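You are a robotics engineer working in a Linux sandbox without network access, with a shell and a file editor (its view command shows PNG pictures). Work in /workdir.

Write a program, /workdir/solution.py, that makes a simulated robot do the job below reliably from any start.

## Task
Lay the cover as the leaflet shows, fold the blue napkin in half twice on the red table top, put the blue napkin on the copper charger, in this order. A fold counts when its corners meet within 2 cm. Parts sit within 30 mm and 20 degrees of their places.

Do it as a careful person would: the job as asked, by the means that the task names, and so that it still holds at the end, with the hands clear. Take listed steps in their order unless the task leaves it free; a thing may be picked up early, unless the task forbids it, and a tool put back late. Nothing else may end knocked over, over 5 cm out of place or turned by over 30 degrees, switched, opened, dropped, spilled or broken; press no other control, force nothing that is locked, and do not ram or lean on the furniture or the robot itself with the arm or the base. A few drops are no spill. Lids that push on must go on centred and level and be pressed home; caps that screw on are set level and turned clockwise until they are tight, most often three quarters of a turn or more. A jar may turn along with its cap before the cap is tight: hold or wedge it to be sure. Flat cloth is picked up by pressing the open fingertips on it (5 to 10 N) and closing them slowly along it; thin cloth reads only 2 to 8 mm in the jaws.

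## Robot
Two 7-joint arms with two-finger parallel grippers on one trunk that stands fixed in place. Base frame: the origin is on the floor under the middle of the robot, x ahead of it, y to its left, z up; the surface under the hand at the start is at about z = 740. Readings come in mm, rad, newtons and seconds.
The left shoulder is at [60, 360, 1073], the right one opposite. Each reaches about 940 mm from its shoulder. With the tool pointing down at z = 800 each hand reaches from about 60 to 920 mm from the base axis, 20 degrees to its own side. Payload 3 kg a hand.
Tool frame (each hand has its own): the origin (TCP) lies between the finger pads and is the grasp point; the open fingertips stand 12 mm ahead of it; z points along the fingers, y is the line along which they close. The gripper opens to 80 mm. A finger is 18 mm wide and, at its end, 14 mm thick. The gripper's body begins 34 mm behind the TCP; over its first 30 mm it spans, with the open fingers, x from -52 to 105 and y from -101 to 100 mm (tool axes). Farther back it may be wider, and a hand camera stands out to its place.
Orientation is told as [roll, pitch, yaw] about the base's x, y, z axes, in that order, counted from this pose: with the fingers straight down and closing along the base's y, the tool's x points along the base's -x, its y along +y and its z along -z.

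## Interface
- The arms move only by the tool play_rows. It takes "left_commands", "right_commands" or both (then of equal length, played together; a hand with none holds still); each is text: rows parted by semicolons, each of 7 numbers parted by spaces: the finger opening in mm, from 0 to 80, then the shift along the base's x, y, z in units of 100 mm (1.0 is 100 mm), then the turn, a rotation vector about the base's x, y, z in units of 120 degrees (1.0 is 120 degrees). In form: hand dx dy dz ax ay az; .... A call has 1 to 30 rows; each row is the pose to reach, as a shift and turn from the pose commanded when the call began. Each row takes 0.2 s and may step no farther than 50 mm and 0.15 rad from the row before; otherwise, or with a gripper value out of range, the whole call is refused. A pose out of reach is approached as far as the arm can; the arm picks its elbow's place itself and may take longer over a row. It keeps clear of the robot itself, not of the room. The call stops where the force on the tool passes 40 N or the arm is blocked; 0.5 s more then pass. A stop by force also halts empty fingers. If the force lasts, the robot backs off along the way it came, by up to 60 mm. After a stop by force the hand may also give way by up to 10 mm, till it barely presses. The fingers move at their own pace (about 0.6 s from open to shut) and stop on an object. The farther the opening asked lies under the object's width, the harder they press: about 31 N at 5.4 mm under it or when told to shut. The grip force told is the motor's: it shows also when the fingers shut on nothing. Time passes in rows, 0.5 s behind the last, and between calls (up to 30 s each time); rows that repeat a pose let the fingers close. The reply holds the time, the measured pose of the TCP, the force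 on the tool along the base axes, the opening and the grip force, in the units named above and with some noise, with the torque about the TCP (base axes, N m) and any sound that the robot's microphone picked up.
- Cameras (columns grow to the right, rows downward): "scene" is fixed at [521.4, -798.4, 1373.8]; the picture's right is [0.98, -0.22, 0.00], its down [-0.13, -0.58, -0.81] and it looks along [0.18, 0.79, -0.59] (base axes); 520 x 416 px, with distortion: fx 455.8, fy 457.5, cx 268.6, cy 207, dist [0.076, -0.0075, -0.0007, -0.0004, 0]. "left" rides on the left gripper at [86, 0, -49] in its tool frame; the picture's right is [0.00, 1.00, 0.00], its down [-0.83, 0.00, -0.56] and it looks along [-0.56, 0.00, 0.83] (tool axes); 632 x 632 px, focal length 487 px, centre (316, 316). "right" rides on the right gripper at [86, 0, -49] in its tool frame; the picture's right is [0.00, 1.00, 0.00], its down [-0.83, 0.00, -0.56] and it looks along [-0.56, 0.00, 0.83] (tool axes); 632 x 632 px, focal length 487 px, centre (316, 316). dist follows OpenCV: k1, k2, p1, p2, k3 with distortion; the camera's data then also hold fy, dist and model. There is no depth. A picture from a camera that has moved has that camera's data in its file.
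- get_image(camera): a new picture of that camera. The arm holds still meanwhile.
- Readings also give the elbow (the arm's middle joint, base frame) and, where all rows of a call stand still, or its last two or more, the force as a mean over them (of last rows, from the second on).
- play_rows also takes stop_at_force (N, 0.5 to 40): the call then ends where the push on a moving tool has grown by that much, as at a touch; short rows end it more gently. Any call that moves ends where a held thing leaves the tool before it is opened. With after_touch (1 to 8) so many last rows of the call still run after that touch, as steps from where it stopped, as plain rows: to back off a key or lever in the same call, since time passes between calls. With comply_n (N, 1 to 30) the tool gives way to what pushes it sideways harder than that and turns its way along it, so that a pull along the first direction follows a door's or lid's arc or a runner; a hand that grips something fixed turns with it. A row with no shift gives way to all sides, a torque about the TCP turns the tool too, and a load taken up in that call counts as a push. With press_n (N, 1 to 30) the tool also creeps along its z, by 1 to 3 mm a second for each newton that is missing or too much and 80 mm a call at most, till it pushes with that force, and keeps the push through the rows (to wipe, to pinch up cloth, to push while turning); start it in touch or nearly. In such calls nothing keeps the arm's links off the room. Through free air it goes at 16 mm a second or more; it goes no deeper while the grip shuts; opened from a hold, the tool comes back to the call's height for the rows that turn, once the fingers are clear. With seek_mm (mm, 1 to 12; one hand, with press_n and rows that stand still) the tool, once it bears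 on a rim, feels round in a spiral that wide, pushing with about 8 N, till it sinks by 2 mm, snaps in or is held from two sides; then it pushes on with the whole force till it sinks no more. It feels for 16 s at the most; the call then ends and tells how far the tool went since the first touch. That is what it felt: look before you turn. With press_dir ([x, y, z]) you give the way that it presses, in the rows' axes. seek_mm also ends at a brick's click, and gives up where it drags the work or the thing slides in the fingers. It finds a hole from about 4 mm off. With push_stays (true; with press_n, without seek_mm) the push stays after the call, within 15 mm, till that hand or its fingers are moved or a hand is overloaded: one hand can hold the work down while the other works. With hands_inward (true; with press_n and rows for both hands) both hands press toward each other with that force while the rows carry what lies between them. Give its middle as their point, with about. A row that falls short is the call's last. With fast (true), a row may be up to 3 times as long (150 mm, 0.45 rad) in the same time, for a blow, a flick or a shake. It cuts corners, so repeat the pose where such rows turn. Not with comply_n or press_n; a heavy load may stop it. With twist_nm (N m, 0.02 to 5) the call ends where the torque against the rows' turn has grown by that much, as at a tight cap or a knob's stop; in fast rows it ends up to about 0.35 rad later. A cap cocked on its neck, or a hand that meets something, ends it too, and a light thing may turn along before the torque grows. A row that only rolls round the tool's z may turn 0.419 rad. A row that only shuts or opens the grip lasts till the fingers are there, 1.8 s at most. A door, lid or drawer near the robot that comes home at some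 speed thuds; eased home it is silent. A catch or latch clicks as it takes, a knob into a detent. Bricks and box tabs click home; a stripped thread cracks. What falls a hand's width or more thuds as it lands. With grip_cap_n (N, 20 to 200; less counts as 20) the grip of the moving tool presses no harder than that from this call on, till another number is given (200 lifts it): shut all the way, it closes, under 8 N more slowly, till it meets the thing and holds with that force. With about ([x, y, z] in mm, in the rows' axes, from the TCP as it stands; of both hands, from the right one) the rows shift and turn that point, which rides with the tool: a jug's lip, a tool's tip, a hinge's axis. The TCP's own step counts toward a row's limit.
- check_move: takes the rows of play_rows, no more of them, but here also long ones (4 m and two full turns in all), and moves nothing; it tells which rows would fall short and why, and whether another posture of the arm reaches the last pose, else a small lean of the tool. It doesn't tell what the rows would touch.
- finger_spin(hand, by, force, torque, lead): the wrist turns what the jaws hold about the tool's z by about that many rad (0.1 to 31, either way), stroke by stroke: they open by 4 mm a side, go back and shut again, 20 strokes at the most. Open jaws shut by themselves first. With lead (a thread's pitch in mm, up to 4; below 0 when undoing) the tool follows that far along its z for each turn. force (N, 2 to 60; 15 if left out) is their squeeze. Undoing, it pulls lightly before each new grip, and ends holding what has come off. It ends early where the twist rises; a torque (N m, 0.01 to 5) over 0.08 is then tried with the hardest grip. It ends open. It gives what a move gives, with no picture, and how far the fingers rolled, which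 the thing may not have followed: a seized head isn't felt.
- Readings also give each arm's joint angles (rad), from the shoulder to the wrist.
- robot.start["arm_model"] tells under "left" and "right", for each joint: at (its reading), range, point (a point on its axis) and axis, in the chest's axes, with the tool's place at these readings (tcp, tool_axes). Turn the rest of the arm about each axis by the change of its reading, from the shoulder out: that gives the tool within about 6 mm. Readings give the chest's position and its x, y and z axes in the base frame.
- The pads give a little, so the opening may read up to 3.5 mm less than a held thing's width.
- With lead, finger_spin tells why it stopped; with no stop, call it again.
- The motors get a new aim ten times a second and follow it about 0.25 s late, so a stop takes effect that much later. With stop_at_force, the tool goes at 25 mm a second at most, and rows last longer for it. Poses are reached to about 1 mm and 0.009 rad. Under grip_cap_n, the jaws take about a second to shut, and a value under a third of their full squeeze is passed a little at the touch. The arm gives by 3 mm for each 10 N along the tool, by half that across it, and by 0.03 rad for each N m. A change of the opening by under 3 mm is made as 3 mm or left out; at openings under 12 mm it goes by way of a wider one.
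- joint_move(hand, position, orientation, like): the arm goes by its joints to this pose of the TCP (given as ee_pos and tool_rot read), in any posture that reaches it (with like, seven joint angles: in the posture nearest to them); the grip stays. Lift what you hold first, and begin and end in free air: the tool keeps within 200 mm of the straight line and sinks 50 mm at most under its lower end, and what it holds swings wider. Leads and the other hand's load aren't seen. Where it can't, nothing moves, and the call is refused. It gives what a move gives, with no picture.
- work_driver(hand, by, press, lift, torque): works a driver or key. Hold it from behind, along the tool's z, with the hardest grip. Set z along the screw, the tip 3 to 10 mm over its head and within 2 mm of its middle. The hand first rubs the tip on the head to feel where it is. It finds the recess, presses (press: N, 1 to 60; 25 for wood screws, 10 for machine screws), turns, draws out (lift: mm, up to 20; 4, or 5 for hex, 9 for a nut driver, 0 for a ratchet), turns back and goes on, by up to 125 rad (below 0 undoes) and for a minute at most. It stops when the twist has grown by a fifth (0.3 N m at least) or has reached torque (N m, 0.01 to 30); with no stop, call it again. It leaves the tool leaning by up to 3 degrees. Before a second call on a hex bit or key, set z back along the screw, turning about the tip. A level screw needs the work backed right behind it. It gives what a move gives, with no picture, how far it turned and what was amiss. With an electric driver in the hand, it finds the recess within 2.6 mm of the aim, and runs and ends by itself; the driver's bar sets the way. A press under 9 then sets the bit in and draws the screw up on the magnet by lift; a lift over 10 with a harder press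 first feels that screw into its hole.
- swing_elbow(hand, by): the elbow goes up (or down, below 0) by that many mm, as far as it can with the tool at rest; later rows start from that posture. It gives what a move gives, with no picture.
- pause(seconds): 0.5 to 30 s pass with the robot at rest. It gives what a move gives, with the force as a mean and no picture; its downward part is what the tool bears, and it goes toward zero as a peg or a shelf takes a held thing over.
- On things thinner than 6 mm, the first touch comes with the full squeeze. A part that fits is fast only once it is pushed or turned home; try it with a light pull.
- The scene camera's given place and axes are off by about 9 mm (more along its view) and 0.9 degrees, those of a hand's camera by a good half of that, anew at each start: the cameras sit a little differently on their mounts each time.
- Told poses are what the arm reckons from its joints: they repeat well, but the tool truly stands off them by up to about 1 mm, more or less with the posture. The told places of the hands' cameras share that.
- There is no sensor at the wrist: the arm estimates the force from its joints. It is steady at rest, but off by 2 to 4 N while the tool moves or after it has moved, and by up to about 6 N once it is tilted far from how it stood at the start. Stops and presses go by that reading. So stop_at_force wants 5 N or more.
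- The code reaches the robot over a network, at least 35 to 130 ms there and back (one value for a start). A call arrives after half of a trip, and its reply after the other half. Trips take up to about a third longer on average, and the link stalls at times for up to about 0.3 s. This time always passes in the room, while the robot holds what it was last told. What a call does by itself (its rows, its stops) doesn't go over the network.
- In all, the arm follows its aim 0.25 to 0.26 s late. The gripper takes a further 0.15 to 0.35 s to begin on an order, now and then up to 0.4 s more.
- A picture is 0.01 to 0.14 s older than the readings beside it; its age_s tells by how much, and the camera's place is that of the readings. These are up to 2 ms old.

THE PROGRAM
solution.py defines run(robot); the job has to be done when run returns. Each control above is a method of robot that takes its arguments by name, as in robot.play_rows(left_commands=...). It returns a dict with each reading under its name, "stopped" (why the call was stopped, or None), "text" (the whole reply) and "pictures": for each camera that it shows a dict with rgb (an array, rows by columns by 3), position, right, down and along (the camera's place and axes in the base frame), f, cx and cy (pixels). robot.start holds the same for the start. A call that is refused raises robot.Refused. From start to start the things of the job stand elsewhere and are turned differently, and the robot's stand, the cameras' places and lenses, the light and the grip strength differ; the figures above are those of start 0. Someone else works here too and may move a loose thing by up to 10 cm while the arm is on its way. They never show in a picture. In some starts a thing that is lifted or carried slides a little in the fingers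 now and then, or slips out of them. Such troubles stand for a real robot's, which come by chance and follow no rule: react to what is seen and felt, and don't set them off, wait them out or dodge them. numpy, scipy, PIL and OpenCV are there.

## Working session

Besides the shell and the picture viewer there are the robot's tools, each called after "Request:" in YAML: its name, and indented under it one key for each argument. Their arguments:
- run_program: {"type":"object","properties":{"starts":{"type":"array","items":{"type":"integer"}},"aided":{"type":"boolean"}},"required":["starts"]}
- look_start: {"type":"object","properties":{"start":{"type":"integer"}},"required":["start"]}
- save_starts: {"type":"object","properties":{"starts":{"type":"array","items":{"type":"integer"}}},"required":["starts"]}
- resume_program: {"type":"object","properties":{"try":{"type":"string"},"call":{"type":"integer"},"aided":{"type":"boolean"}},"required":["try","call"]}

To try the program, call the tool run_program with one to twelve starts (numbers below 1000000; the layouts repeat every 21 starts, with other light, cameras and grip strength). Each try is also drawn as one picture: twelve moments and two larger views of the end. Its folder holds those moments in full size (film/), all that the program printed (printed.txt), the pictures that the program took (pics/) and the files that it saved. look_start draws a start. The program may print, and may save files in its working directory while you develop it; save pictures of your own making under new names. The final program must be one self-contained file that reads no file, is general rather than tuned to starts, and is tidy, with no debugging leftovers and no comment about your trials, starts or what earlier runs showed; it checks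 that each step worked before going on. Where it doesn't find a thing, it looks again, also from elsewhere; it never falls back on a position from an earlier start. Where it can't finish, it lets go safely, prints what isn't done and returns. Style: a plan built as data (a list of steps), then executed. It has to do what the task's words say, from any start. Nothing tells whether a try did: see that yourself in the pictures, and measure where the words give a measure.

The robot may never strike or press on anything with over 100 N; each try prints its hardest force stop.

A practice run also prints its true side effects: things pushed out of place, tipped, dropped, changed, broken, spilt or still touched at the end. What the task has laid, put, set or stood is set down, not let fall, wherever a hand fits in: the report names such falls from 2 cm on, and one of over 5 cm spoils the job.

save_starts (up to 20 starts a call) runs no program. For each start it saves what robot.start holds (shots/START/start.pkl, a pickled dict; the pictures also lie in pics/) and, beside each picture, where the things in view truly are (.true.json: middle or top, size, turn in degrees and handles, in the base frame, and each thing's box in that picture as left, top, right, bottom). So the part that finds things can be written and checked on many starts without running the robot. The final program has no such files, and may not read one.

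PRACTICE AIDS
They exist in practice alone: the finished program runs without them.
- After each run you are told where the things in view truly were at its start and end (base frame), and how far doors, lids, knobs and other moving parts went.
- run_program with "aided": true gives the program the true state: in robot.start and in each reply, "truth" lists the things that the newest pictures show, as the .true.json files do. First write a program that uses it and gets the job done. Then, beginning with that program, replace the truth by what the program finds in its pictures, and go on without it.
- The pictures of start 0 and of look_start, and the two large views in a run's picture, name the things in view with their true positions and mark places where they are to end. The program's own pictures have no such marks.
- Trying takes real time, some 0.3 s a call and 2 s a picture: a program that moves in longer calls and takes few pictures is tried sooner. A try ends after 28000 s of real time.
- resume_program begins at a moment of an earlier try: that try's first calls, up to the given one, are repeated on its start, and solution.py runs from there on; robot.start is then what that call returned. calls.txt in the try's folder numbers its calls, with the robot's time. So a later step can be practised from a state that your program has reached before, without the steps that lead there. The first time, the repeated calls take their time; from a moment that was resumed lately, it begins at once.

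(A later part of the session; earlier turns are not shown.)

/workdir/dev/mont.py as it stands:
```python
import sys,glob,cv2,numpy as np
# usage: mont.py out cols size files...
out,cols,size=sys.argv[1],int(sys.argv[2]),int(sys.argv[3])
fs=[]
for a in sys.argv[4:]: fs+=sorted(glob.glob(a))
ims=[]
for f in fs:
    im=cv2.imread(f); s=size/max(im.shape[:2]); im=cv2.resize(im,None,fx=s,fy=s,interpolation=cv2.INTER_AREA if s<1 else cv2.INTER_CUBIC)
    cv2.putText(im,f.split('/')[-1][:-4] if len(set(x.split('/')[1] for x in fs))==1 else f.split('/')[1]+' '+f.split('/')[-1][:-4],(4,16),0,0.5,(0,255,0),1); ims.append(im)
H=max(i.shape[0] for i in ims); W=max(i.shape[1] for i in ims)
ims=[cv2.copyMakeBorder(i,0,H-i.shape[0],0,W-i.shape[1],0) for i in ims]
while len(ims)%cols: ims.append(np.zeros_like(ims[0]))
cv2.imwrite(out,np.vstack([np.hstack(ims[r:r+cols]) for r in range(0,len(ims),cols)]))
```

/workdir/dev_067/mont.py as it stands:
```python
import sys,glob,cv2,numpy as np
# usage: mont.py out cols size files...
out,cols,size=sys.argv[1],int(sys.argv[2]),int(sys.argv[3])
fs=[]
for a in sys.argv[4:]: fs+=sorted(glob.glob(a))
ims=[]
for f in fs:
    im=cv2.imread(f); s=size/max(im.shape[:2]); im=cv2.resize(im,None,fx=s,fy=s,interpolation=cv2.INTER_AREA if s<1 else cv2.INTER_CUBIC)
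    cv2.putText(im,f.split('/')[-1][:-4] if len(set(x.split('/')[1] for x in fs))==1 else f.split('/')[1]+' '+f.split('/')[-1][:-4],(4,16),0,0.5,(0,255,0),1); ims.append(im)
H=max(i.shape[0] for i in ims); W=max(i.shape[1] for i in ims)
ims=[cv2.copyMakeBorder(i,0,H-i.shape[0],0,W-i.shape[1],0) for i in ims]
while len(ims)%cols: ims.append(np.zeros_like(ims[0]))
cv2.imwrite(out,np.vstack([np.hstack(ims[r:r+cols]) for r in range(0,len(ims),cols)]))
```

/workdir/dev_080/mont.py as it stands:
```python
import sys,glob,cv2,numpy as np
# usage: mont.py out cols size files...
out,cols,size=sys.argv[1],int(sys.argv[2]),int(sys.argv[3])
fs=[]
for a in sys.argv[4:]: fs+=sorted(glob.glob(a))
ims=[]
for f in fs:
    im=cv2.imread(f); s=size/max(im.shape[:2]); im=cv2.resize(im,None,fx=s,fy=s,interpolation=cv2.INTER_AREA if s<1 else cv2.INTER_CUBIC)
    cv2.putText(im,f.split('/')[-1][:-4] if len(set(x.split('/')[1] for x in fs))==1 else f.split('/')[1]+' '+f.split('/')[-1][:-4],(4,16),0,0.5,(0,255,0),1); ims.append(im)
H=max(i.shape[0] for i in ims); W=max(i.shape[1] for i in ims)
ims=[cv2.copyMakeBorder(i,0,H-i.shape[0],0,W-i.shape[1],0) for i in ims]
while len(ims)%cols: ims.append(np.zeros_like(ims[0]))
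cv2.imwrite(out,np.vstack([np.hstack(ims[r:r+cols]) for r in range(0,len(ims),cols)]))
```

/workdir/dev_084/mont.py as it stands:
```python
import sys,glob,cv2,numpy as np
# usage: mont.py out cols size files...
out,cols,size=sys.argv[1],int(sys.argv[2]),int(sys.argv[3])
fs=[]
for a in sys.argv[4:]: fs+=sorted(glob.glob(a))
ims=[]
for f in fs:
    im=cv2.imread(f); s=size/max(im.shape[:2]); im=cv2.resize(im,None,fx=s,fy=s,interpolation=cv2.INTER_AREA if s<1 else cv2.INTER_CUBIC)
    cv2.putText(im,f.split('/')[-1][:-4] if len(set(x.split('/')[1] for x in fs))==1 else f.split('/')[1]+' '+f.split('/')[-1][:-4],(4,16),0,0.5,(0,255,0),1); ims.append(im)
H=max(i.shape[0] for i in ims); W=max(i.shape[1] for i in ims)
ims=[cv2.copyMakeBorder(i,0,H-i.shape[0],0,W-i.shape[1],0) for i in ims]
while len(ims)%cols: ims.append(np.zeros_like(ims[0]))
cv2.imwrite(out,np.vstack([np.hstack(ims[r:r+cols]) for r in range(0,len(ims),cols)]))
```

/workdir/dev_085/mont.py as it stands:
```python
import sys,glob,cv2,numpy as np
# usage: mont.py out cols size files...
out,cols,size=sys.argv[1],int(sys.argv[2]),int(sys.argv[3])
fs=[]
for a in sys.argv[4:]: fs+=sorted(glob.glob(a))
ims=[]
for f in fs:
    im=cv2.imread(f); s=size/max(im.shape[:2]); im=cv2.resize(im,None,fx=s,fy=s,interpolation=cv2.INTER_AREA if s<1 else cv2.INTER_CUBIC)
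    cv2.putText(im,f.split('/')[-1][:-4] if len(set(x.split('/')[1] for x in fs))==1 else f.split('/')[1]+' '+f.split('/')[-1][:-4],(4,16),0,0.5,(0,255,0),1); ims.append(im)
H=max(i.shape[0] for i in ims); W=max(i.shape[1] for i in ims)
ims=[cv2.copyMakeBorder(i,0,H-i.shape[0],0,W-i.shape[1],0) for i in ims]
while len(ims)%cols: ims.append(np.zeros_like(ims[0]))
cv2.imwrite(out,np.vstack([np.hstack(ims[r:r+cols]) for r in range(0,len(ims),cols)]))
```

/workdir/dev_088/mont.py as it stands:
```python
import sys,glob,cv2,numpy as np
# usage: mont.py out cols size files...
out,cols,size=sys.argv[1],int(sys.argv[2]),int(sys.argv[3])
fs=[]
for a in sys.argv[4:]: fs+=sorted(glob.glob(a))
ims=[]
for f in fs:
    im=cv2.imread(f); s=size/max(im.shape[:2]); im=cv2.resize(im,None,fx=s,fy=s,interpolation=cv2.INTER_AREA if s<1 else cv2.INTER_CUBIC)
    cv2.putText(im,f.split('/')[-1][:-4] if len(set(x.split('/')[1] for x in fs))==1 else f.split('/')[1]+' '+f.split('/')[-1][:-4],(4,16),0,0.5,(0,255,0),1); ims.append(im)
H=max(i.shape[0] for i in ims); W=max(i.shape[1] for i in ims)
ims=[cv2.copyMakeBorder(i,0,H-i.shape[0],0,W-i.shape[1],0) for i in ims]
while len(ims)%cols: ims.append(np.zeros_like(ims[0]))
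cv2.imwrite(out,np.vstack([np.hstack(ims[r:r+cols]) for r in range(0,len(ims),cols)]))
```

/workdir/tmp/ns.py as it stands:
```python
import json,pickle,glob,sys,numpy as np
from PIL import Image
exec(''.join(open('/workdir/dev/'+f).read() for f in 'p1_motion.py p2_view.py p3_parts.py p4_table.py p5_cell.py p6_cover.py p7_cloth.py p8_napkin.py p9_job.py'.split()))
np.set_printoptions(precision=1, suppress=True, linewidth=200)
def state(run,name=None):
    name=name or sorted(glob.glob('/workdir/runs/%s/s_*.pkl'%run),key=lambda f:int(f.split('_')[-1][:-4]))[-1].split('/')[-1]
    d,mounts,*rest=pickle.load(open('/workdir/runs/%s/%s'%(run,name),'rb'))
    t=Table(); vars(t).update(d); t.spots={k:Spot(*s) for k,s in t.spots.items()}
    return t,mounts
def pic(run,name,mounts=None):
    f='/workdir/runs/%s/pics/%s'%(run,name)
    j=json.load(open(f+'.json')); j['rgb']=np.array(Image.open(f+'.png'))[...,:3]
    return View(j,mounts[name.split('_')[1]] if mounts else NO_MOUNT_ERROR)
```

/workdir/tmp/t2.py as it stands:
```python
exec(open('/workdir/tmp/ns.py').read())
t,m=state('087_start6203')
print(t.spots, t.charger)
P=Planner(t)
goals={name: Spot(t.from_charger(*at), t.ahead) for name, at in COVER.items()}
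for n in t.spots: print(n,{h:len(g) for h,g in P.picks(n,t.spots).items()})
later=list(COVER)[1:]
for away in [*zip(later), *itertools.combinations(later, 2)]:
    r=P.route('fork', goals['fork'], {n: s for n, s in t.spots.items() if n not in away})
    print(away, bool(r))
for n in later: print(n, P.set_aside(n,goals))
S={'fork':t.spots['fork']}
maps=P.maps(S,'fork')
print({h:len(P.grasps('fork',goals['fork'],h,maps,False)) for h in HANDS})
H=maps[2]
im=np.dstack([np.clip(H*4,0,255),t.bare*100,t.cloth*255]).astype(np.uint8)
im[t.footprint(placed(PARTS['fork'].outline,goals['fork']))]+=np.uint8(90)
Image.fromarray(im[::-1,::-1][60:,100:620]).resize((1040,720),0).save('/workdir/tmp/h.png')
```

Request:
run_program:
  starts: [7000,7001,7002,7004,7005,7006,7007,7008,7009,7010,7011,7012]
  aided: true

```text
start 7000: the program ran to its end; ended at 652 s after 362 calls; force stops 0; side effects: none; picture: runs/091_start7000/film.png
truly, at the start (base frame, mm): dessert fork middle [856.0, 373.0, 746.0], turned -95.0 degrees; dessert spoon middle [741.0, 402.0, 747.0], turned -103.0 degrees; blue shot glass middle [840.0, 228.0, 774.0], turned -97.0 degrees; pink favour box middle [871.0, -311.0, 761.0], turned -49.0 degrees; gold tea light middle [731.0, 201.0, 755.0], turned -123.0 degrees; blue napkin middle [588.0, 320.0, 758.0], its own corners [[619.0, 404.0, 742.0], [673.0, 274.0, 741.0], [638.0, 204.0, 741.0], [505.0, 328.0, 741.0]], 29% lying open; red table top top [810.0, 100.0, 740.0], turned -90.0 degrees; cover charger top [650.0, -70.0, 745.0], turned -90.0 degrees; copper charger middle [650.0, -70.0, 747.0], turned -90.0 degrees
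truly, at the end (base frame, mm): dessert fork middle [631.0, 112.0, 746.0], turned 0.0 degrees; dessert spoon middle [625.0, -264.0, 747.0], turned -1.0 degrees; blue shot glass middle [797.0, -211.0, 774.0], turned -173.0 degrees; pink favour box middle [806.0, 58.0, 761.0], turned 0.0 degrees; gold tea light middle [843.0, -72.0, 755.0], turned 163.0 degrees; blue napkin middle [602.0, 292.0, 743.0], its own corners [[629.0, 208.0, 741.0], [624.0, 207.0, 741.0], [659.0, 207.0, 747.0], [669.0, 209.0, 755.0]], 28% lying open; red table top top [810.0, 100.0, 740.0], turned -90.0 degrees; cover charger top [650.0, -70.0, 745.0], turned -90.0 degrees
UNDONE ['F1 7', "9@618 the napkin's free end does not lie flat", '9@643 the napkin measures 181 by 166 mm, not 333 by 166', '9@649 the napkin measures 182 by 167 mm, not 333 by 166']

start 7001: the program ran to its end; ended at 765 s after 408 calls; force stops 0; side effects: none; picture: runs/091_start7001/film.png
truly, at the start (base frame, mm): dessert fork middle [826.0, 331.0, 746.0], turned -89.0 degrees; dessert spoon middle [746.0, 268.0, 747.0], turned -106.0 degrees; blue shot glass middle [713.0, 27.0, 774.0], turned -128.0 degrees; pink favour box middle [733.0, -426.0, 761.0], turned -62.0 degrees; gold tea light middle [781.0, 112.0, 755.0], turned -70.0 degrees; blue napkin middle [588.0, 220.0, 758.0], its own corners [[619.0, 304.0, 742.0], [673.0, 174.0, 741.0], [638.0, 104.0, 741.0], [505.0, 228.0, 741.0]], 29% lying open; red table top top [810.0, 0.0, 740.0], turned -90.0 degrees; cover charger top [650.0, -170.0, 745.0], turned -90.0 degrees; copper charger middle [650.0, -170.0, 747.0], turned -90.0 degrees
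truly, at the end (base frame, mm): dessert fork middle [627.0, 14.0, 746.0], turned 0.0 degrees; dessert spoon middle [629.0, -360.0, 747.0], turned 0.0 degrees; blue shot glass middle [798.0, -310.0, 774.0], turned -145.0 degrees; pink favour box middle [810.0, -41.0, 761.0], turned 180.0 degrees; gold tea light middle [842.0, -170.0, 755.0], turned -101.0 degrees; blue napkin middle [647.0, -165.0, 747.0], its own corners [[560.0, -239.0, 748.0], [560.0, -238.0, 747.0], [559.0, -236.0, 750.0], [562.0, -238.0, 750.0]], 26% lying open; red table top top [810.0, 0.0, 740.0], turned -90.0 degrees; cover charger top [646.0, -169.0, 745.0], turned -89.0 degrees
DONE ['F1 7', 'F2 6', 'F3 5', 'F4 4']

start 7002: the program ran to its end; ended at 701 s after 390 calls; force stops 0; side effects: none; picture: runs/091_start7002/film.png
truly, at the start (base frame, mm): dessert fork middle [776.0, 347.0, 746.0], turned -97.0 degrees; dessert spoon middle [710.0, 324.0, 747.0], turned -91.0 degrees; blue shot glass middle [752.0, 75.0, 774.0], turned -93.0 degrees; pink favour box middle [811.0, -431.0, 761.0], turned -98.0 degrees; gold tea light middle [834.0, 27.0, 755.0], turned -100.0 degrees; blue napkin middle [588.0, 220.0, 758.0], its own corners [[619.0, 304.0, 742.0], [673.0, 174.0, 741.0], [638.0, 104.0, 741.0], [505.0, 228.0, 741.0]], 29% lying open; red table top top [810.0, 0.0, 740.0], turned -90.0 degrees; cover charger top [650.0, -170.0, 745.0], turned -90.0 degrees; copper charger middle [650.0, -170.0, 747.0], turned -90.0 degrees
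truly, at the end (base frame, mm): dessert fork middle [629.0, 14.0, 746.0], turned 0.0 degrees; dessert spoon middle [627.0, -361.0, 747.0], turned -1.0 degrees; blue shot glass middle [798.0, -311.0, 774.0], turned -109.0 degrees; pink favour box middle [810.0, -43.0, 761.0], turned 179.0 degrees; gold tea light middle [843.0, -171.0, 755.0], turned 140.0 degrees; blue napkin middle [652.0, -164.0, 747.0], its own corners [[560.0, -232.0, 747.0], [558.0, -228.0, 747.0], [556.0, -223.0, 750.0], [559.0, -225.0, 750.0]], 26% lying open; red table top top [810.0, 0.0, 740.0], turned -90.0 degrees; cover charger top [650.0, -170.0, 745.0], turned -90.0 degrees
DONE ['F1 8', 'F2 10', 'F3 9', 'F4 10']

start 7004: the program ran to its end; ended at 684 s after 399 calls; force stops 0; side effects: none; picture: runs/091_start7004/film.png
truly, at the start (base frame, mm): dessert fork middle [902.0, 306.0, 746.0], turned -121.0 degrees; dessert spoon middle [773.0, 303.0, 747.0], turned -95.0 degrees; blue shot glass middle [764.0, 153.0, 774.0], turned -60.0 degrees; pink favour box middle [729.0, -399.0, 761.0], turned -93.0 degrees; gold tea light middle [748.0, 47.0, 755.0], turned -88.0 degrees; blue napkin middle [588.0, 220.0, 758.0], its own corners [[619.0, 304.0, 742.0], [673.0, 174.0, 741.0], [638.0, 104.0, 741.0], [505.0, 228.0, 741.0]], 29% lying open; red table top top [810.0, 0.0, 740.0], turned -90.0 degrees; cover charger top [650.0, -170.0, 745.0], turned -90.0 degrees; copper charger middle [650.0, -170.0, 747.0], turned -90.0 degrees
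truly, at the end (base frame, mm): dessert fork middle [629.0, 13.0, 746.0], turned -1.0 degrees; dessert spoon middle [627.0, -359.0, 747.0], turned 0.0 degrees; blue shot glass middle [797.0, -310.0, 774.0], turned -78.0 degrees; pink favour box middle [814.0, -112.0, 769.0], turned -90.0 degrees; blue napkin middle [588.0, 220.0, 758.0], its own corners [[619.0, 304.0, 742.0], [673.0, 174.0, 741.0], [638.0, 104.0, 741.0], [505.0, 228.0, 741.0]], 29% lying open; cover charger top [649.0, -169.0, 745.0], turned -91.0 degrees
UNDONE ['4@369 the favour box is not to be seen', '4@474 the favour box is not to be seen', '4@581 the favour box is not to be seen', '4@684 the favour box is not to be seen']

start 7005: the program ran to its end; ended at 695 s after 374 calls; force stops 0; side effects: none; picture: runs/091_start7005/film.png
truly, at the start (base frame, mm): dessert fork middle [841.0, 216.0, 746.0], turned -107.0 degrees; dessert spoon middle [721.0, 243.0, 747.0], turned -83.0 degrees; blue shot glass middle [703.0, 57.0, 774.0], turned -76.0 degrees; pink favour box middle [738.0, -407.0, 761.0], turned -91.0 degrees; gold tea light middle [803.0, 57.0, 755.0], turned -71.0 degrees; blue napkin middle [588.0, 220.0, 758.0], its own corners [[619.0, 304.0, 742.0], [673.0, 174.0, 741.0], [638.0, 104.0, 741.0], [505.0, 228.0, 741.0]], 29% lying open; red table top top [810.0, 0.0, 740.0], turned -90.0 degrees; cover charger top [650.0, -170.0, 745.0], turned -90.0 degrees; copper charger middle [650.0, -170.0, 747.0], turned -90.0 degrees
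truly, at the end (base frame, mm): dessert fork middle [627.0, 14.0, 746.0], turned 0.0 degrees; dessert spoon middle [627.0, -363.0, 747.0], turned -1.0 degrees; blue shot glass middle [797.0, -311.0, 774.0], turned -107.0 degrees; pink favour box middle [807.0, -41.0, 761.0], turned 180.0 degrees; gold tea light middle [841.0, -170.0, 755.0], turned -165.0 degrees; blue napkin middle [651.0, -165.0, 747.0], its own corners [[564.0, -241.0, 748.0], [564.0, -239.0, 747.0], [561.0, -234.0, 750.0], [567.0, -238.0, 751.0]], 26% lying open; cover charger top [650.0, -170.0, 745.0], turned -90.0 degrees
DONE ['F1 8', 'F2 7', 'F3 6', 'F4 8']

start 7006: the program ran to its end; ended at 665 s after 372 calls; force stops 0; side effects: none; picture: runs/091_start7006/film.png
truly, at the start (base frame, mm): dessert fork middle [850.0, 287.0, 746.0], turned -96.0 degrees; dessert spoon middle [761.0, 247.0, 747.0], turned -101.0 degrees; blue shot glass middle [680.0, 106.0, 774.0], turned -60.0 degrees; pink favour box middle [670.0, -462.0, 761.0], turned -80.0 degrees; gold tea light middle [842.0, -21.0, 755.0], turned -86.0 degrees; blue napkin middle [588.0, 220.0, 758.0], its own corners [[619.0, 304.0, 742.0], [673.0, 174.0, 741.0], [638.0, 104.0, 741.0], [505.0, 228.0, 741.0]], 29% lying open; red table top top [810.0, 0.0, 740.0], turned -90.0 degrees; cover charger top [650.0, -170.0, 745.0], turned -90.0 degrees; copper charger middle [650.0, -170.0, 747.0], turned -90.0 degrees
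truly, at the end (base frame, mm): dessert fork middle [630.0, 12.0, 746.0], turned -1.0 degrees; dessert spoon middle [627.0, -362.0, 747.0], turned -1.0 degrees; blue shot glass middle [797.0, -312.0, 774.0], turned -31.0 degrees; pink favour box middle [806.0, -42.0, 761.0], turned -90.0 degrees; gold tea light middle [843.0, -172.0, 755.0], turned -101.0 degrees; blue napkin middle [648.0, -164.0, 748.0], its own corners [[562.0, -239.0, 747.0], [561.0, -236.0, 747.0], [560.0, -238.0, 751.0], [564.0, -238.0, 750.0]], 26% lying open; red table top top [810.0, 0.0, 740.0], turned -90.0 degrees; cover charger top [647.0, -169.0, 745.0], turned -89.0 degrees
DONE ['F1 7', 'F2 6', 'F3 6', 'F4 5']

start 7007: the program ran to its end; ended at 69 s after 46 calls; force stops 0; side effects: none; picture: runs/091_start7007/film.png
truly, at the start (base frame, mm): dessert fork middle [823.0, 237.0, 746.0], turned -71.0 degrees; dessert spoon middle [727.0, 195.0, 747.0], turned -85.0 degrees; blue shot glass middle [734.0, 9.0, 774.0], turned -78.0 degrees; pink favour box middle [896.0, -381.0, 761.0], turned -64.0 degrees; gold tea light middle [732.0, -69.0, 755.0], turned -70.0 degrees; blue napkin middle [588.0, 120.0, 758.0], its own corners [[619.0, 204.0, 742.0], [673.0, 74.0, 741.0], [638.0, 4.0, 741.0], [505.0, 128.0, 741.0]], 29% lying open; red table top top [810.0, -100.0, 740.0], turned -90.0 degrees; cover charger top [650.0, -270.0, 745.0], turned -90.0 degrees; copper charger middle [650.0, -270.0, 747.0], turned -90.0 degrees
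truly, at the end (base frame, mm): dessert fork middle [823.0, 237.0, 746.0], turned -71.0 degrees; dessert spoon middle [727.0, 195.0, 747.0], turned -85.0 degrees; blue shot glass middle [734.0, 9.0, 774.0], turned -78.0 degrees; pink favour box middle [896.0, -381.0, 761.0], turned -64.0 degrees; gold tea light middle [732.0, -69.0, 755.0], turned -70.0 degrees; blue napkin middle [588.0, 120.0, 758.0], its own corners [[619.0, 204.0, 742.0], [673.0, 74.0, 741.0], [638.0, 4.0, 741.0], [505.0, 128.0, 741.0]], 29% lying open; red table top top [810.0, -100.0, 740.0], turned -90.0 degrees; cover charger top [650.0, -270.0, 745.0], turned -90.0 degrees; copper charger middle [650.0, -270.0, 747.0], turned -90.0 degrees
UNDONE ['1@62 no way to bring the fork to its place', '1@64 no way to bring the fork to its place', '1@67 no way to bring the fork to its place', '1@69 no way to bring the fork to its place']

start 7008: the program ran to its end; ended at 721 s after 366 calls; force stops 0; side effects: none; picture: runs/091_start7008/film.png
truly, at the start (base frame, mm): dessert fork middle [820.0, 270.0, 746.0], turned -93.0 degrees; dessert spoon middle [899.0, 375.0, 747.0], turned -91.0 degrees; blue shot glass middle [742.0, 152.0, 774.0], turned -56.0 degrees; pink favour box middle [687.0, -308.0, 761.0], turned -95.0 degrees; gold tea light middle [820.0, 135.0, 755.0], turned -104.0 degrees; blue napkin middle [588.0, 320.0, 758.0], its own corners [[619.0, 405.0, 742.0], [673.0, 274.0, 741.0], [638.0, 204.0, 741.0], [505.0, 328.0, 741.0]], 29% lying open; red table top top [810.0, 100.0, 740.0], turned -90.0 degrees; cover charger top [650.0, -70.0, 745.0], turned -90.0 degrees; copper charger middle [650.0, -70.0, 747.0], turned -90.0 degrees;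 leaflet middle [1004.0, -42.0, 873.0], turned -95.0 degrees
truly, at the end (base frame, mm): dessert fork middle [630.0, 114.0, 746.0], turned 0.0 degrees; dessert spoon middle [631.0, -259.0, 747.0], turned 0.0 degrees; blue shot glass middle [798.0, -210.0, 774.0], turned -87.0 degrees; pink favour box middle [809.0, 59.0, 761.0], turned 0.0 degrees; gold tea light middle [842.0, -71.0, 755.0], turned -30.0 degrees; blue napkin middle [651.0, -66.0, 748.0], its own corners [[563.0, -138.0, 747.0], [562.0, -135.0, 747.0], [565.0, -136.0, 751.0], [566.0, -137.0, 750.0]], 26% lying open; red table top top [810.0, 100.0, 740.0], turned -90.0 degrees
DONE ['F1 7', 'F2 8', 'F3 5', 'F4 5']

start 7009: the program ran to its end; ended at 664 s after 365 calls; force stops 0; side effects: none; picture: runs/091_start7009/film.png
truly, at the start (base frame, mm): dessert fork middle [818.0, 240.0, 746.0], turned -72.0 degrees; dessert spoon middle [730.0, 326.0, 747.0], turned -83.0 degrees; blue shot glass middle [734.0, 144.0, 774.0], turned -102.0 degrees; pink favour box middle [872.0, -389.0, 761.0], turned -56.0 degrees; gold tea light middle [762.0, 44.0, 755.0], turned -114.0 degrees; blue napkin middle [588.0, 220.0, 758.0], its own corners [[619.0, 304.0, 742.0], [673.0, 174.0, 741.0], [638.0, 104.0, 741.0], [505.0, 228.0, 741.0]], 29% lying open; red table top top [810.0, 0.0, 740.0], turned -90.0 degrees; cover charger top [650.0, -170.0, 745.0], turned -90.0 degrees; copper charger middle [650.0, -170.0, 747.0], turned -90.0 degrees
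truly, at the end (base frame, mm): dessert fork middle [628.0, 15.0, 746.0], turned 0.0 degrees; dessert spoon middle [627.0, -359.0, 747.0], turned 0.0 degrees; blue shot glass middle [797.0, -311.0, 774.0], turned -117.0 degrees; pink favour box middle [808.0, -41.0, 761.0], turned 0.0 degrees; gold tea light middle [842.0, -172.0, 755.0], turned -84.0 degrees; blue napkin middle [648.0, -163.0, 747.0], its own corners [[549.0, -222.0, 747.0], [548.0, -218.0, 746.0], [548.0, -217.0, 750.0], [552.0, -219.0, 750.0]], 26% lying open; cover charger top [644.0, -168.0, 745.0], turned -88.0 degrees
DONE ['F1 6', 'F2 7', 'F3 6', 'F4 6']

start 7010: the program ran to its end; ended at 665 s after 362 calls; force stops 0; side effects: none; picture: runs/091_start7010/film.png
truly, at the start (base frame, mm): dessert fork middle [882.0, 181.0, 746.0], turned -104.0 degrees; dessert spoon middle [756.0, 203.0, 747.0], turned -93.0 degrees; blue shot glass middle [702.0, 33.0, 774.0], turned -123.0 degrees; pink favour box middle [801.0, -474.0, 761.0], turned -84.0 degrees; gold tea light middle [785.0, -49.0, 755.0], turned -119.0 degrees; blue napkin middle [588.0, 120.0, 758.0], its own corners [[619.0, 204.0, 742.0], [673.0, 74.0, 741.0], [638.0, 4.0, 741.0], [505.0, 128.0, 741.0]], 29% lying open; red table top top [810.0, -100.0, 740.0], turned -90.0 degrees; cover charger top [650.0, -270.0, 745.0], turned -90.0 degrees; copper charger middle [650.0, -270.0, 747.0], turned -90.0 degrees
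truly, at the end (base frame, mm): dessert fork middle [632.0, -86.0, 746.0], turned -1.0 degrees; dessert spoon middle [629.0, -462.0, 747.0], turned -1.0 degrees; blue shot glass middle [798.0, -411.0, 774.0], turned -154.0 degrees; pink favour box middle [809.0, -141.0, 761.0], turned 180.0 degrees; gold tea light middle [843.0, -271.0, 755.0], turned -135.0 degrees; blue napkin middle [645.0, -263.0, 747.0], its own corners [[566.0, -346.0, 747.0], [566.0, -344.0, 746.0], [565.0, -344.0, 751.0], [567.0, -343.0, 750.0]], 26% lying open; red table top top [810.0, -100.0, 740.0], turned -90.0 degrees; cover charger top [642.0, -268.0, 745.0], turned -88.0 degrees; copper charger middle [642.0, -268.0, 747.0], turned -88.0 degrees
DONE ['F1 5', 'F2 5', 'F3 5', 'F4 5']

start 7011: the program ran to its end; ended at 731 s after 395 calls; force stops 0; side effects: none; picture: runs/091_start7011/film.png
truly, at the start (base frame, mm): dessert fork middle [851.0, 292.0, 746.0], turned -96.0 degrees; dessert spoon middle [746.0, 280.0, 747.0], turned -112.0 degrees; blue shot glass middle [709.0, 80.0, 774.0], turned -62.0 degrees; pink favour box middle [845.0, -295.0, 761.0], turned -75.0 degrees; gold tea light middle [864.0, -77.0, 755.0], turned -85.0 degrees; blue napkin middle [588.0, 220.0, 758.0], its own corners [[619.0, 305.0, 742.0], [673.0, 174.0, 741.0], [638.0, 104.0, 741.0], [505.0, 228.0, 741.0]], 29% lying open; red table top top [810.0, 0.0, 740.0], turned -90.0 degrees; cover charger top [650.0, -170.0, 745.0], turned -90.0 degrees; copper charger middle [650.0, -170.0, 747.0], turned -90.0 degrees
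truly, at the end (base frame, mm): dessert fork middle [632.0, 12.0, 746.0], turned 0.0 degrees; dessert spoon middle [627.0, -358.0, 747.0], turned 0.0 degrees; blue shot glass middle [800.0, -309.0, 774.0], turned -92.0 degrees; pink favour box middle [810.0, -41.0, 761.0], turned -90.0 degrees; gold tea light middle [844.0, -171.0, 755.0], turned 155.0 degrees; blue napkin middle [649.0, -161.0, 747.0], its own corners [[549.0, -217.0, 747.0], [550.0, -215.0, 746.0], [550.0, -217.0, 750.0], [552.0, -218.0, 749.0]], 26% lying open; red table top top [810.0, 0.0, 740.0], turned -90.0 degrees; cover charger top [646.0, -166.0, 745.0], turned -88.0 degrees
DONE ['F1 7', 'F2 7', 'F3 5', 'F4 5']

start 7012: the program ran to its end; ended at 663 s after 368 calls; force stops 0; side effects: none; picture: runs/091_start7012/film.png
truly, at the start (base frame, mm): dessert fork middle [845.0, 333.0, 746.0], turned -72.0 degrees; dessert spoon middle [725.0, 281.0, 747.0], turned -84.0 degrees; blue shot glass middle [820.0, 122.0, 774.0], turned -116.0 degrees; pink favour box middle [777.0, -384.0, 761.0], turned -53.0 degrees; gold tea light middle [701.0, 106.0, 755.0], turned -86.0 degrees; blue napkin middle [588.0, 220.0, 758.0], its own corners [[619.0, 304.0, 742.0], [673.0, 174.0, 741.0], [638.0, 104.0, 741.0], [505.0, 228.0, 741.0]], 29% lying open; red table top top [810.0, 0.0, 740.0], turned -90.0 degrees; cover charger top [650.0, -170.0, 745.0], turned -90.0 degrees; copper charger middle [650.0, -170.0, 747.0], turned -90.0 degrees
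truly, at the end (base frame, mm): dessert fork middle [629.0, 14.0, 746.0], turned 0.0 degrees; dessert spoon middle [627.0, -363.0, 747.0], turned 0.0 degrees; blue shot glass middle [797.0, -311.0, 774.0], turned -176.0 degrees; pink favour box middle [806.0, -40.0, 761.0], turned -90.0 degrees; gold tea light middle [843.0, -171.0, 755.0], turned -116.0 degrees; blue napkin middle [649.0, -164.0, 747.0], its own corners [[564.0, -240.0, 747.0], [564.0, -239.0, 746.0], [560.0, -235.0, 750.0], [566.0, -238.0, 750.0]], 26% lying open; red table top top [810.0, 0.0, 740.0], turned -90.0 degrees; cover charger top [646.0, -168.0, 745.0], turned -89.0 degrees
DONE ['F1 6', 'F2 6', 'F3 5', 'F4 7']
```

```bash
cd /workdir; echo 7000; sed -n '/== 8/,$p' runs/091_start7000/log.txt | cut -c1-200; echo 7004; cut -c1-250 runs/091_start7004/log.txt; for s in 7001 7002; do echo $s; sed -n '/INJECT/,+22p' runs/091_start$s/log.txt | cut -c1-200; done; grep -h "moving the" runs/091*/log.txt
```

```text
7000
== 8 fold the napkin in half  call 243 T 470
  look 477 [[21, 567], [24, 239], [336, 226], [326, 567]] size 308 335 turn 0 miss [3, 5, 10, 2] fill 0.96
    T 477  [[20, 570, 4], [328, 558, 1], [338, 233, 1], [23, 243, 4]] open 0.89 top 28 sides [327, 308, 325, 315] max 462
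  drag [-39, -42]
    T 489 dragged [[-19, 569, 3], [315, 560, 1], [313, 229, 1], [-18, 244, -3]] open 0.98 top 8 sides [325, 334, 331, 331] max 474
    end [-17, 566] expected [-18, 567]
    end [-14, 241] expected [-18, 239]
  scoop [[-17, 538], [-14, 269]]
    T 491 before [[-19, 569, 3], [315, 560, 1], [313, 229, 1], [-18, 244, -3]] open 0.98 top 8 sides [325, 334, 331, 331] max 474
INJECT
   widths [1.7, 1.7] False
  drag [31, 28]
    T 515 dragged [[2, 570, 4], [313, 560, 1], [311, 228, 1], [-9, 242, 4]] open 0.95 top 15 sides [328, 311, 332, 320] max 460
    end [4, 567] expected [8, 566]
    end [-6, 239] expected [8, 241]
  drag [-22, -12]
    T 523 dragged [[-20, 567, 3], [313, 560, 1], [311, 228, 1], [-20, 242, -3]] open 0.98 top 8 sides [325, 333, 332, 331] max 473
    end [-18, 565] expected [-18, 567]
    end [-16, 239] expected [-18, 239]
  scoop [[-18, 537], [-16, 267]]
    T 524 before [[-20, 567, 3], [313, 560, 1], [311, 228, 1], [-20, 242, -3]] open 0.98 top 8 sides [325, 333, 332, 331] max 473
   widths [1.7, 1.8] True
  taut 282 [[80, 543], [80, 261]]
    T 551  [[87, 570, 357], [78, 558, 21], [85, 227, 28], [92, 246, 361]] open 0.06 top 362 sides [324, 336, 331, 333] max 475
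  forces [-1.0, -0.4] [-0.3, -0.1, 0.1, 0.5, 1.5, 3.9, 0.5]
    end [309, 269] expected [323, 256]
    end [-16, 274] expected [-10, 256]
    T 562 free [[324, 360, 259], [310, 265, 1], [-19, 273, 0], [-1, 355, 263]] open 0.32 top 264 sides [325, 275, 329, 276] max 438
  let go [[289, 291], [7, 288]] [1.7, 1.7]
    T 569 held [[316, 281, 31], [310, 271, 1], [-23, 268, -3], [-12, 275, 35]] open 0.49 top 37 sides [328, 32, 333, 40] max 340
  look 585 [[-22, 430], [-19, 264], [316, 274], [311, 435]] size 335 164 turn 2 miss [7, 6, 3, 2] fill 0.98
    T 585  [[316, 272, 1], [310, 270, 1], [-22, 266, -5], [-15, 265, -3]] open 0.5 top 11 sides [331, 6, 332, 7] max 338
== 9 fold it in half again  call 314 T 585
  look 586 [[-21, 430], [-19, 263], [317, 273], [313, 434]] size 335 164 turn 1 miss [7, 5, 3, 3] fill 0.98
    T 586  [[316, 272, 1], [310, 270, 1], [-22, 266, -5], [-15, 265, -3]] open 0.5 top 11 sides [331, 6, 332, 7] max 338
    end [-23, 427] expected [-21, 430]
    end [-21, 267] expected [-19, 263]
  drag [5, 3]
    T 599 dragged [[316, 272, 1], [310, 270, 1], [-20, 265, -6], [-14, 265, -3]] open 0.5 top 11 sides [330, 6, 330, 6] max 336
    end [-21, 428] expected [-18, 427]
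    end [-19, 267] expected [-18, 267]
  scoop [[-21, 403], [-19, 284]]
    T 600 before [[316, 272, 1], [310, 270, 1], [-20, 265, -6], [-14, 265, -3]] open 0.5 top 11 sides [330, 6, 330, 6] max 336
   widths [2.2, 2.2] True
    end [181, 445] expected [190, 427]
fold it in half again: the napkin's free end does not lie flat
  let go [[230, 416], [224, 291]] [2.2, 2.2]
    T 625 held [[177, 278, 1], [172, 277, 1], [224, 271, 55], [224, 270, 50]] open 0.26 top 61 sides [68, 5, 75, 5] max 75
   STOP 627.9 fell short ['right hand out of reach, approached as far as the arm can: row 3 (row 3: the arm is stretched; short by 11.0 mm and 0.0 rad)'] {'left': ([705, 349, 810, 0, -17, -90], [712, 
== 9 fold it in half again  call 352 T 640
  look 643 [[75, 459], [55, 291], [236, 273], [255, 436]] size 181 166 turn -7 miss [2, 2, 3, 6] fill 0.98
    T 643  [[177, 278, 1], [172, 277, 1], [207, 277, 7], [217, 279, 15]] open 0.28 top 19 sides [42, 5, 35, 12] max 47
fold it in half again: the napkin measures 181 by 166 mm, not 333 by 166
== 9 fold it in half again  call 357 T 647
  look 649 [[75, 458], [55, 290], [236, 272], [255, 435]] size 182 167 turn -7 miss [3, 2, 3, 6] fill 0.98
    T 649  [[177, 278, 1], [172, 277, 1], [207, 277, 7], [217, 279, 15]] open 0.28 top 19 sides [42, 5, 35, 12] max 47
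fold it in half again: the napkin measures 182 by 167 mm, not 333 by 166
7004
== 0 look the table over  call 0 T 0
== 1 lay the fork  call 39 T 53
  67 fork left c154 [901, 307, -121]->[630, 16, 0] lift [32, 32, 32, 38, 58, 57, 57, 57, 28, 28, 28, 48]
== 2 lay the spoon  call 58 T 98
  109 favour box right c41 [732, -396, -3]->[670, -440, 0] lift [18, 18]
  133 spoon left c59 [776, 304, -94]->[610, 60, 0] lift [18, 46, 58, 58, 58, 58, 58, 18, 18]
  164 spoon right c62 [611, 62, 0]->[630, -357, 0] lift [33, 33, 33, 32, 29, 32, 35, 35]
== 3 lay the glass  call 102 T 184
  190 glass right c117 [766, 155, 0]->[799, -308, 0] lift [18, 68, 68, 18, 18, 18, 53, 53, 53]
  221 glass right c40 [809, -299, 0]->[799, -308, 0] lift [18]
== 4 lay the favour box  call 131 T 237
  243 favour box right c77 [671, -439, 0]->[809, -39, 0] lift [18, 49, 49, 49, 49, 49, 49, 49, 49]
   STOP 261.6 stopped in row 17 (right hand): the held thing left the tool; the commanded pose is now the measured one [] {'right': ([798, -67, 812, 0, -15, 0], [809, -39, 813, 0, -15, 0], [362, -278, 1167])}
moving the favour box: the right hand did not get there (stopped in row 17 (right hand): the held thing left the tool; the commanded pose is now the measured one)
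lay the favour box: the favour box is not to be seen
== 4 lay the favour box  call 207 T 369
lay the favour box: the favour box is not to be seen
== 4 lay the favour box  call 271 T 474
lay the favour box: the favour box is not to be seen
== 4 lay the favour box  call 335 T 581
lay the favour box: the favour box is not to be seen
7001
INJECT
   widths [2.2, 2.2] False
  drag [35, 29]
    T 580 dragged [[340, 278, 1], [335, 274, 1], [8, 265, 1], [11, 268, 2]] open 0.5 top 10 sides [329, 6, 327, 4] max 332
    end [1, 432] expected [8, 432]
    end [6, 266] expected [8, 269]
  drag [-19, -24]
    T 588 dragged [[323, 270, 1], [319, 266, 1], [-16, 267, -3], [-12, 269, 0]] open 0.51 top 10 sides [335, 5, 335, 5] max 339
    end [-18, 433] expected [-18, 432]
    end [-17, 269] expected [-18, 266]
  scoop [[-18, 408], [-17, 286]]
    T 590 before [[323, 270, 1], [319, 266, 1], [-16, 267, -3], [-12, 269, 0]] open 0.51 top 10 sides [335, 5, 335, 5] max 339
   widths [2.2, 2.2] True
    end [191, 426] expected [190, 430]
    end [185, 264] expected [190, 263]
    T 609 free [[183, 264, 1], [181, 262, 1], [25, 269, 178], [26, 271, 176]] open 0.26 top 180 sides [235, 2, 236, 3] max 237
  open [[162, 405], [158, 282]] [2.2, 2.2] [[-15, -16, -92], [15, -16, 88]]
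    T 614 held [[183, 264, 1], [181, 262, 1], [161, 264, 32], [160, 268, 30]] open 0.26 top 34 sides [37, 2, 36, 4] max 38
  look 629 [[22, 436], [15, 268], [182, 262], [191, 427]] size 168 167 turn -3 miss [2, 3, 3, 3] fill 0.98
    T 629  [[183, 263, 1], [181, 261, 1], [179, 262, 5], [179, 265, 5]] open 0.26 top 19 sides [6, 2, 4, 3] max 6
== 10 turn its open side to the edge  call 337 T 629
  look 631 [[22, 437], [16, 268], [182, 263], [192, 428]] size 168 167 turn -3 miss [2, 3, 3, 3] fill 0.98
    T 631  [[183, 263, 1], [181, 261, 1], [179, 262, 5], [179, 265, 5]] open 0.26 top 19 sides [6, 2, 4, 3] max 6
7002
INJECT
   widths [3.4, 3.1] False
  drag [34, 35]
    T 642 dragged [[16, 252, 1], [14, 256, 1], [12, 260, 5], [15, 259, 5]] open 0.26 top 17 sides [8, 4, 6, 3] max 9
    end [9, 418] expected [8, 418]
    end [10, 254] expected [8, 257]
  drag [-27, -28]
    T 651 dragged [[-11, 252, 0], [-14, 256, -1], [-16, 260, 5], [-13, 259, 5]] open 0.26 top 16 sides [8, 5, 7, 3] max 10
    end [-18, 418] expected [-18, 418]
    end [-18, 256] expected [-18, 254]
  scoop [[-18, 394], [-18, 273]]
    T 652 before [[-11, 252, 0], [-14, 256, -1], [-16, 260, 5], [-13, 259, 5]] open 0.26 top 16 sides [8, 5, 7, 3] max 10
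   widths [3.7, 3.1] True
   can False [[140, 338, 1389], [248, -277, 1327]]
   can True [[140, 338, 1389], [248, -277, 1327]]
  open [[158, 73], [135, -46]] [3.4, 3.1] [[24, -18, -101], [-24, -18, 79]]
    T 678 held [[125, -63, 33], [125, -60, 33], [125, -55, 42], [126, -56, 37]] open 0.23 top 44 sides [8, 3, 10, 5] max 12
  look 696 [[139, 104], [104, -58], [268, -89], [305, 73]] size 168 166 turn -11 miss [3, 6, 4, 4] fill 0.97
    T 696  [[110, -62, 7], [108, -58, 7], [106, -53, 10], [109, -55, 10]] open 0.26 top 19 sides [7, 4, 6, 3] max 10
== 12 check the cover at the end  call 387 T 696
== 13 take the hands away  call 389 T 698
moving the spoon: it is not in the fingers
moving the fork: the fingers met something on the way down
moving the favour box: the right hand did not get there (stopped in row 17 (right hand): the held thing left the tool; the commanded pose is now the measured one)
moving the fork: the left hand did not get there (stopped in row 7 (left hand): the held thing left the tool; the commanded pose is now the measured one)
```

```bash
cd /workdir; sed -i 's/087_start6203/091_start7007/' tmp/t2.py; python3 tmp/t2.py | cut -c1-300
```

```text
{'fork': Spot(xy=array([ 974.7, -242.7]), yaw=np.float64(-3.287917701619108)), 'spoon': Spot(xy=array([731.5, 196.8]), yaw=np.float64(-84.1566059269511)), 'glass': Spot(xy=array([736.4,   9.4]), yaw=0.0), 'tea light': Spot(xy=array([735., -70.]), yaw=0.0), 'favour box': Spot(xy=array([ 898.8, -381.7
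fork {'left': 0, 'right': 0}
spoon {'left': 60, 'right': 0}
glass {'left': 13, 'right': 13}
tea light {'left': 3, 'right': 9}
favour box {'left': 0, 'right': 21}
('spoon',) False
('glass',) False
('favour box',) False
('tea light',) False
('spoon', 'glass') False
('spoon', 'favour box') False
('spoon', 'tea light') False
('glass', 'favour box') False
('glass', 'tea light') False
('favour box', 'tea light') False
spoon Transfer(cost=np.float64(75.7021758479538), hand='left', pick=Grasp(cost=np.float64(13.029912111959337), pose=array([731.5, 196.8, 754.6,   0. , -10. , -84.2]), opening=35.0), place=Grasp(cost=np.float64(22.672263735994456), pose=array([650. ,  40. , 754.6,   0. , -10. , -59.7]), opening=23.0)
glass Transfer(cost=np.float64(40.26472059596079), hand='left', pick=Grasp(cost=np.float64(0.14396067508447458), pose=array([736.4,   9.4, 786. ,   0. ,   0. , -45. ]), opening=68.0), place=Grasp(cost=np.float64(0.12075992087631221), pose=array([570., 100., 786.,   0.,   0., -45.]), opening=56.0), g
favour box Transfer(cost=np.float64(93.91085022185902), hand='right', pick=Grasp(cost=np.float64(33.3994138535958), pose=array([ 898.8, -381.7,  764. ,    0. ,  -20. ,   25.4]), opening=71.0), place=Grasp(cost=np.float64(20.51143636826322), pose=array([ 770. , -500. ,  764. ,    0. ,  -20. ,    0.3]
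tea light Transfer(cost=np.float64(73.15390406642703), hand='right', pick=Grasp(cost=np.float64(17.804961721323288), pose=array([735., -70., 758.,   0., -15.,  90.]), opening=74.0), place=Grasp(cost=np.float64(15.348942345103751), pose=array([630., -20., 758.,   0., -15.,  45.]), opening=62.0), goal
{'left': 42, 'right': 46}
```

View /workdir/tmp/h.png

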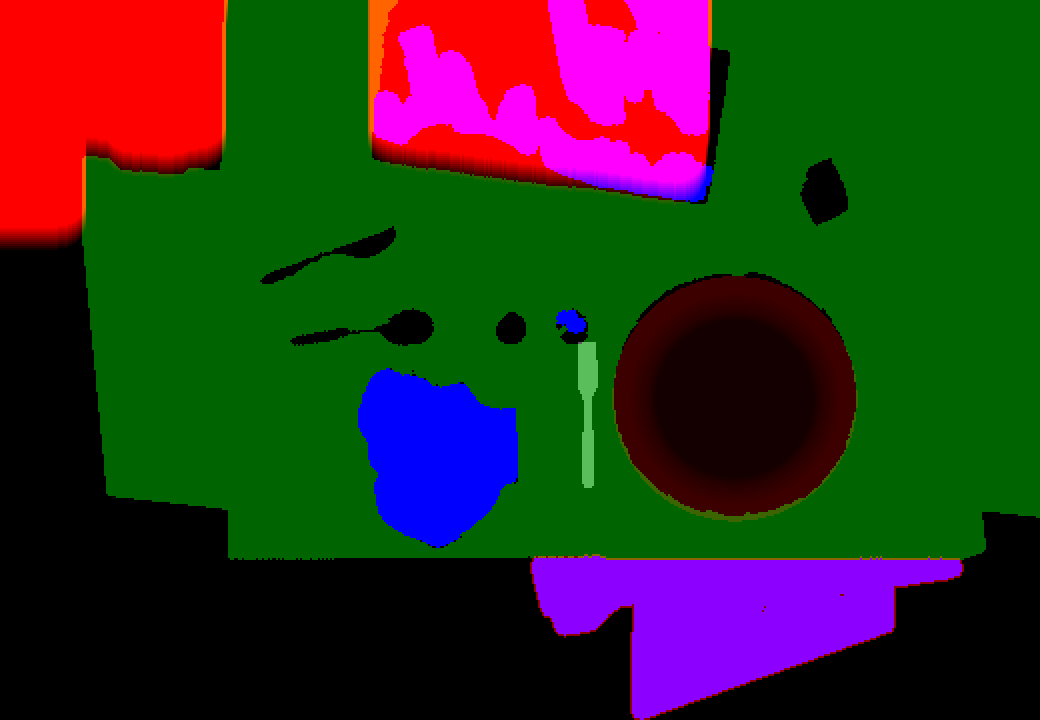

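```bash
cd /workdir; ls runs/091_start7007/pics/*.png | awk -F/ '{print $4}' | tr '\n' ' '; echo; ls runs/091_start7004/pics/*.png | awk -F/ '{print $4}' | tr '\n' ' ' | cut -c400-900; echo;  ls runs/091_start7000/pics/*.png | awk -F/ '{print $4}' | tail -22 | tr '\n' ' '; python3 dev/mont.py tmp/a.png 4 480 $(ls runs/091_start7007/pics/*.png | tail -12)
```

```text
000_left.png 000_right.png 000_scene.png 001_right.png 004_right.png 007_right.png 009_right.png 011_right.png 014_right.png 016_right.png 020_left.png 022_left.png 024_left.png 027_left.png 029_left.png 033_right.png 036_right.png 038_right.png 041_right.png 045_left.png 049_right.png 051_right.png 053_right.png 056_right.png 
eft.png 099_left.png 109_left.png 113_right.png 115_right.png 126_right.png 128_right.png 131_right.png 133_right.png 147_right.png 149_right.png 159_right.png 161_right.png 164_right.png 166_right.png 178_right.png 180_right.png 183_right.png 185_right.png 187_right.png 190_left.png 194_right.png 197_left.png 201_right.png 203_right.png 205_right.png 208_left.png 210_left.png 213_left.png 216_right.png 219_left.png 222_right.png 225_right.png 228_left.png 230_left.png 233_right.png 236_left.png 

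340_left.png 341_right.png 342_scene.png 344_scene.png 351_left.png 352_scene.png 353_scene.png 355_left.png 356_scene.png 360_left.png 361_right.png 367_scene.png 369_left.png 370_right.png 371_scene.png 378_left.png 379_right.png 384_scene.png 393_left.png 394_scene.png 398_left.png 399_scene.png 
```

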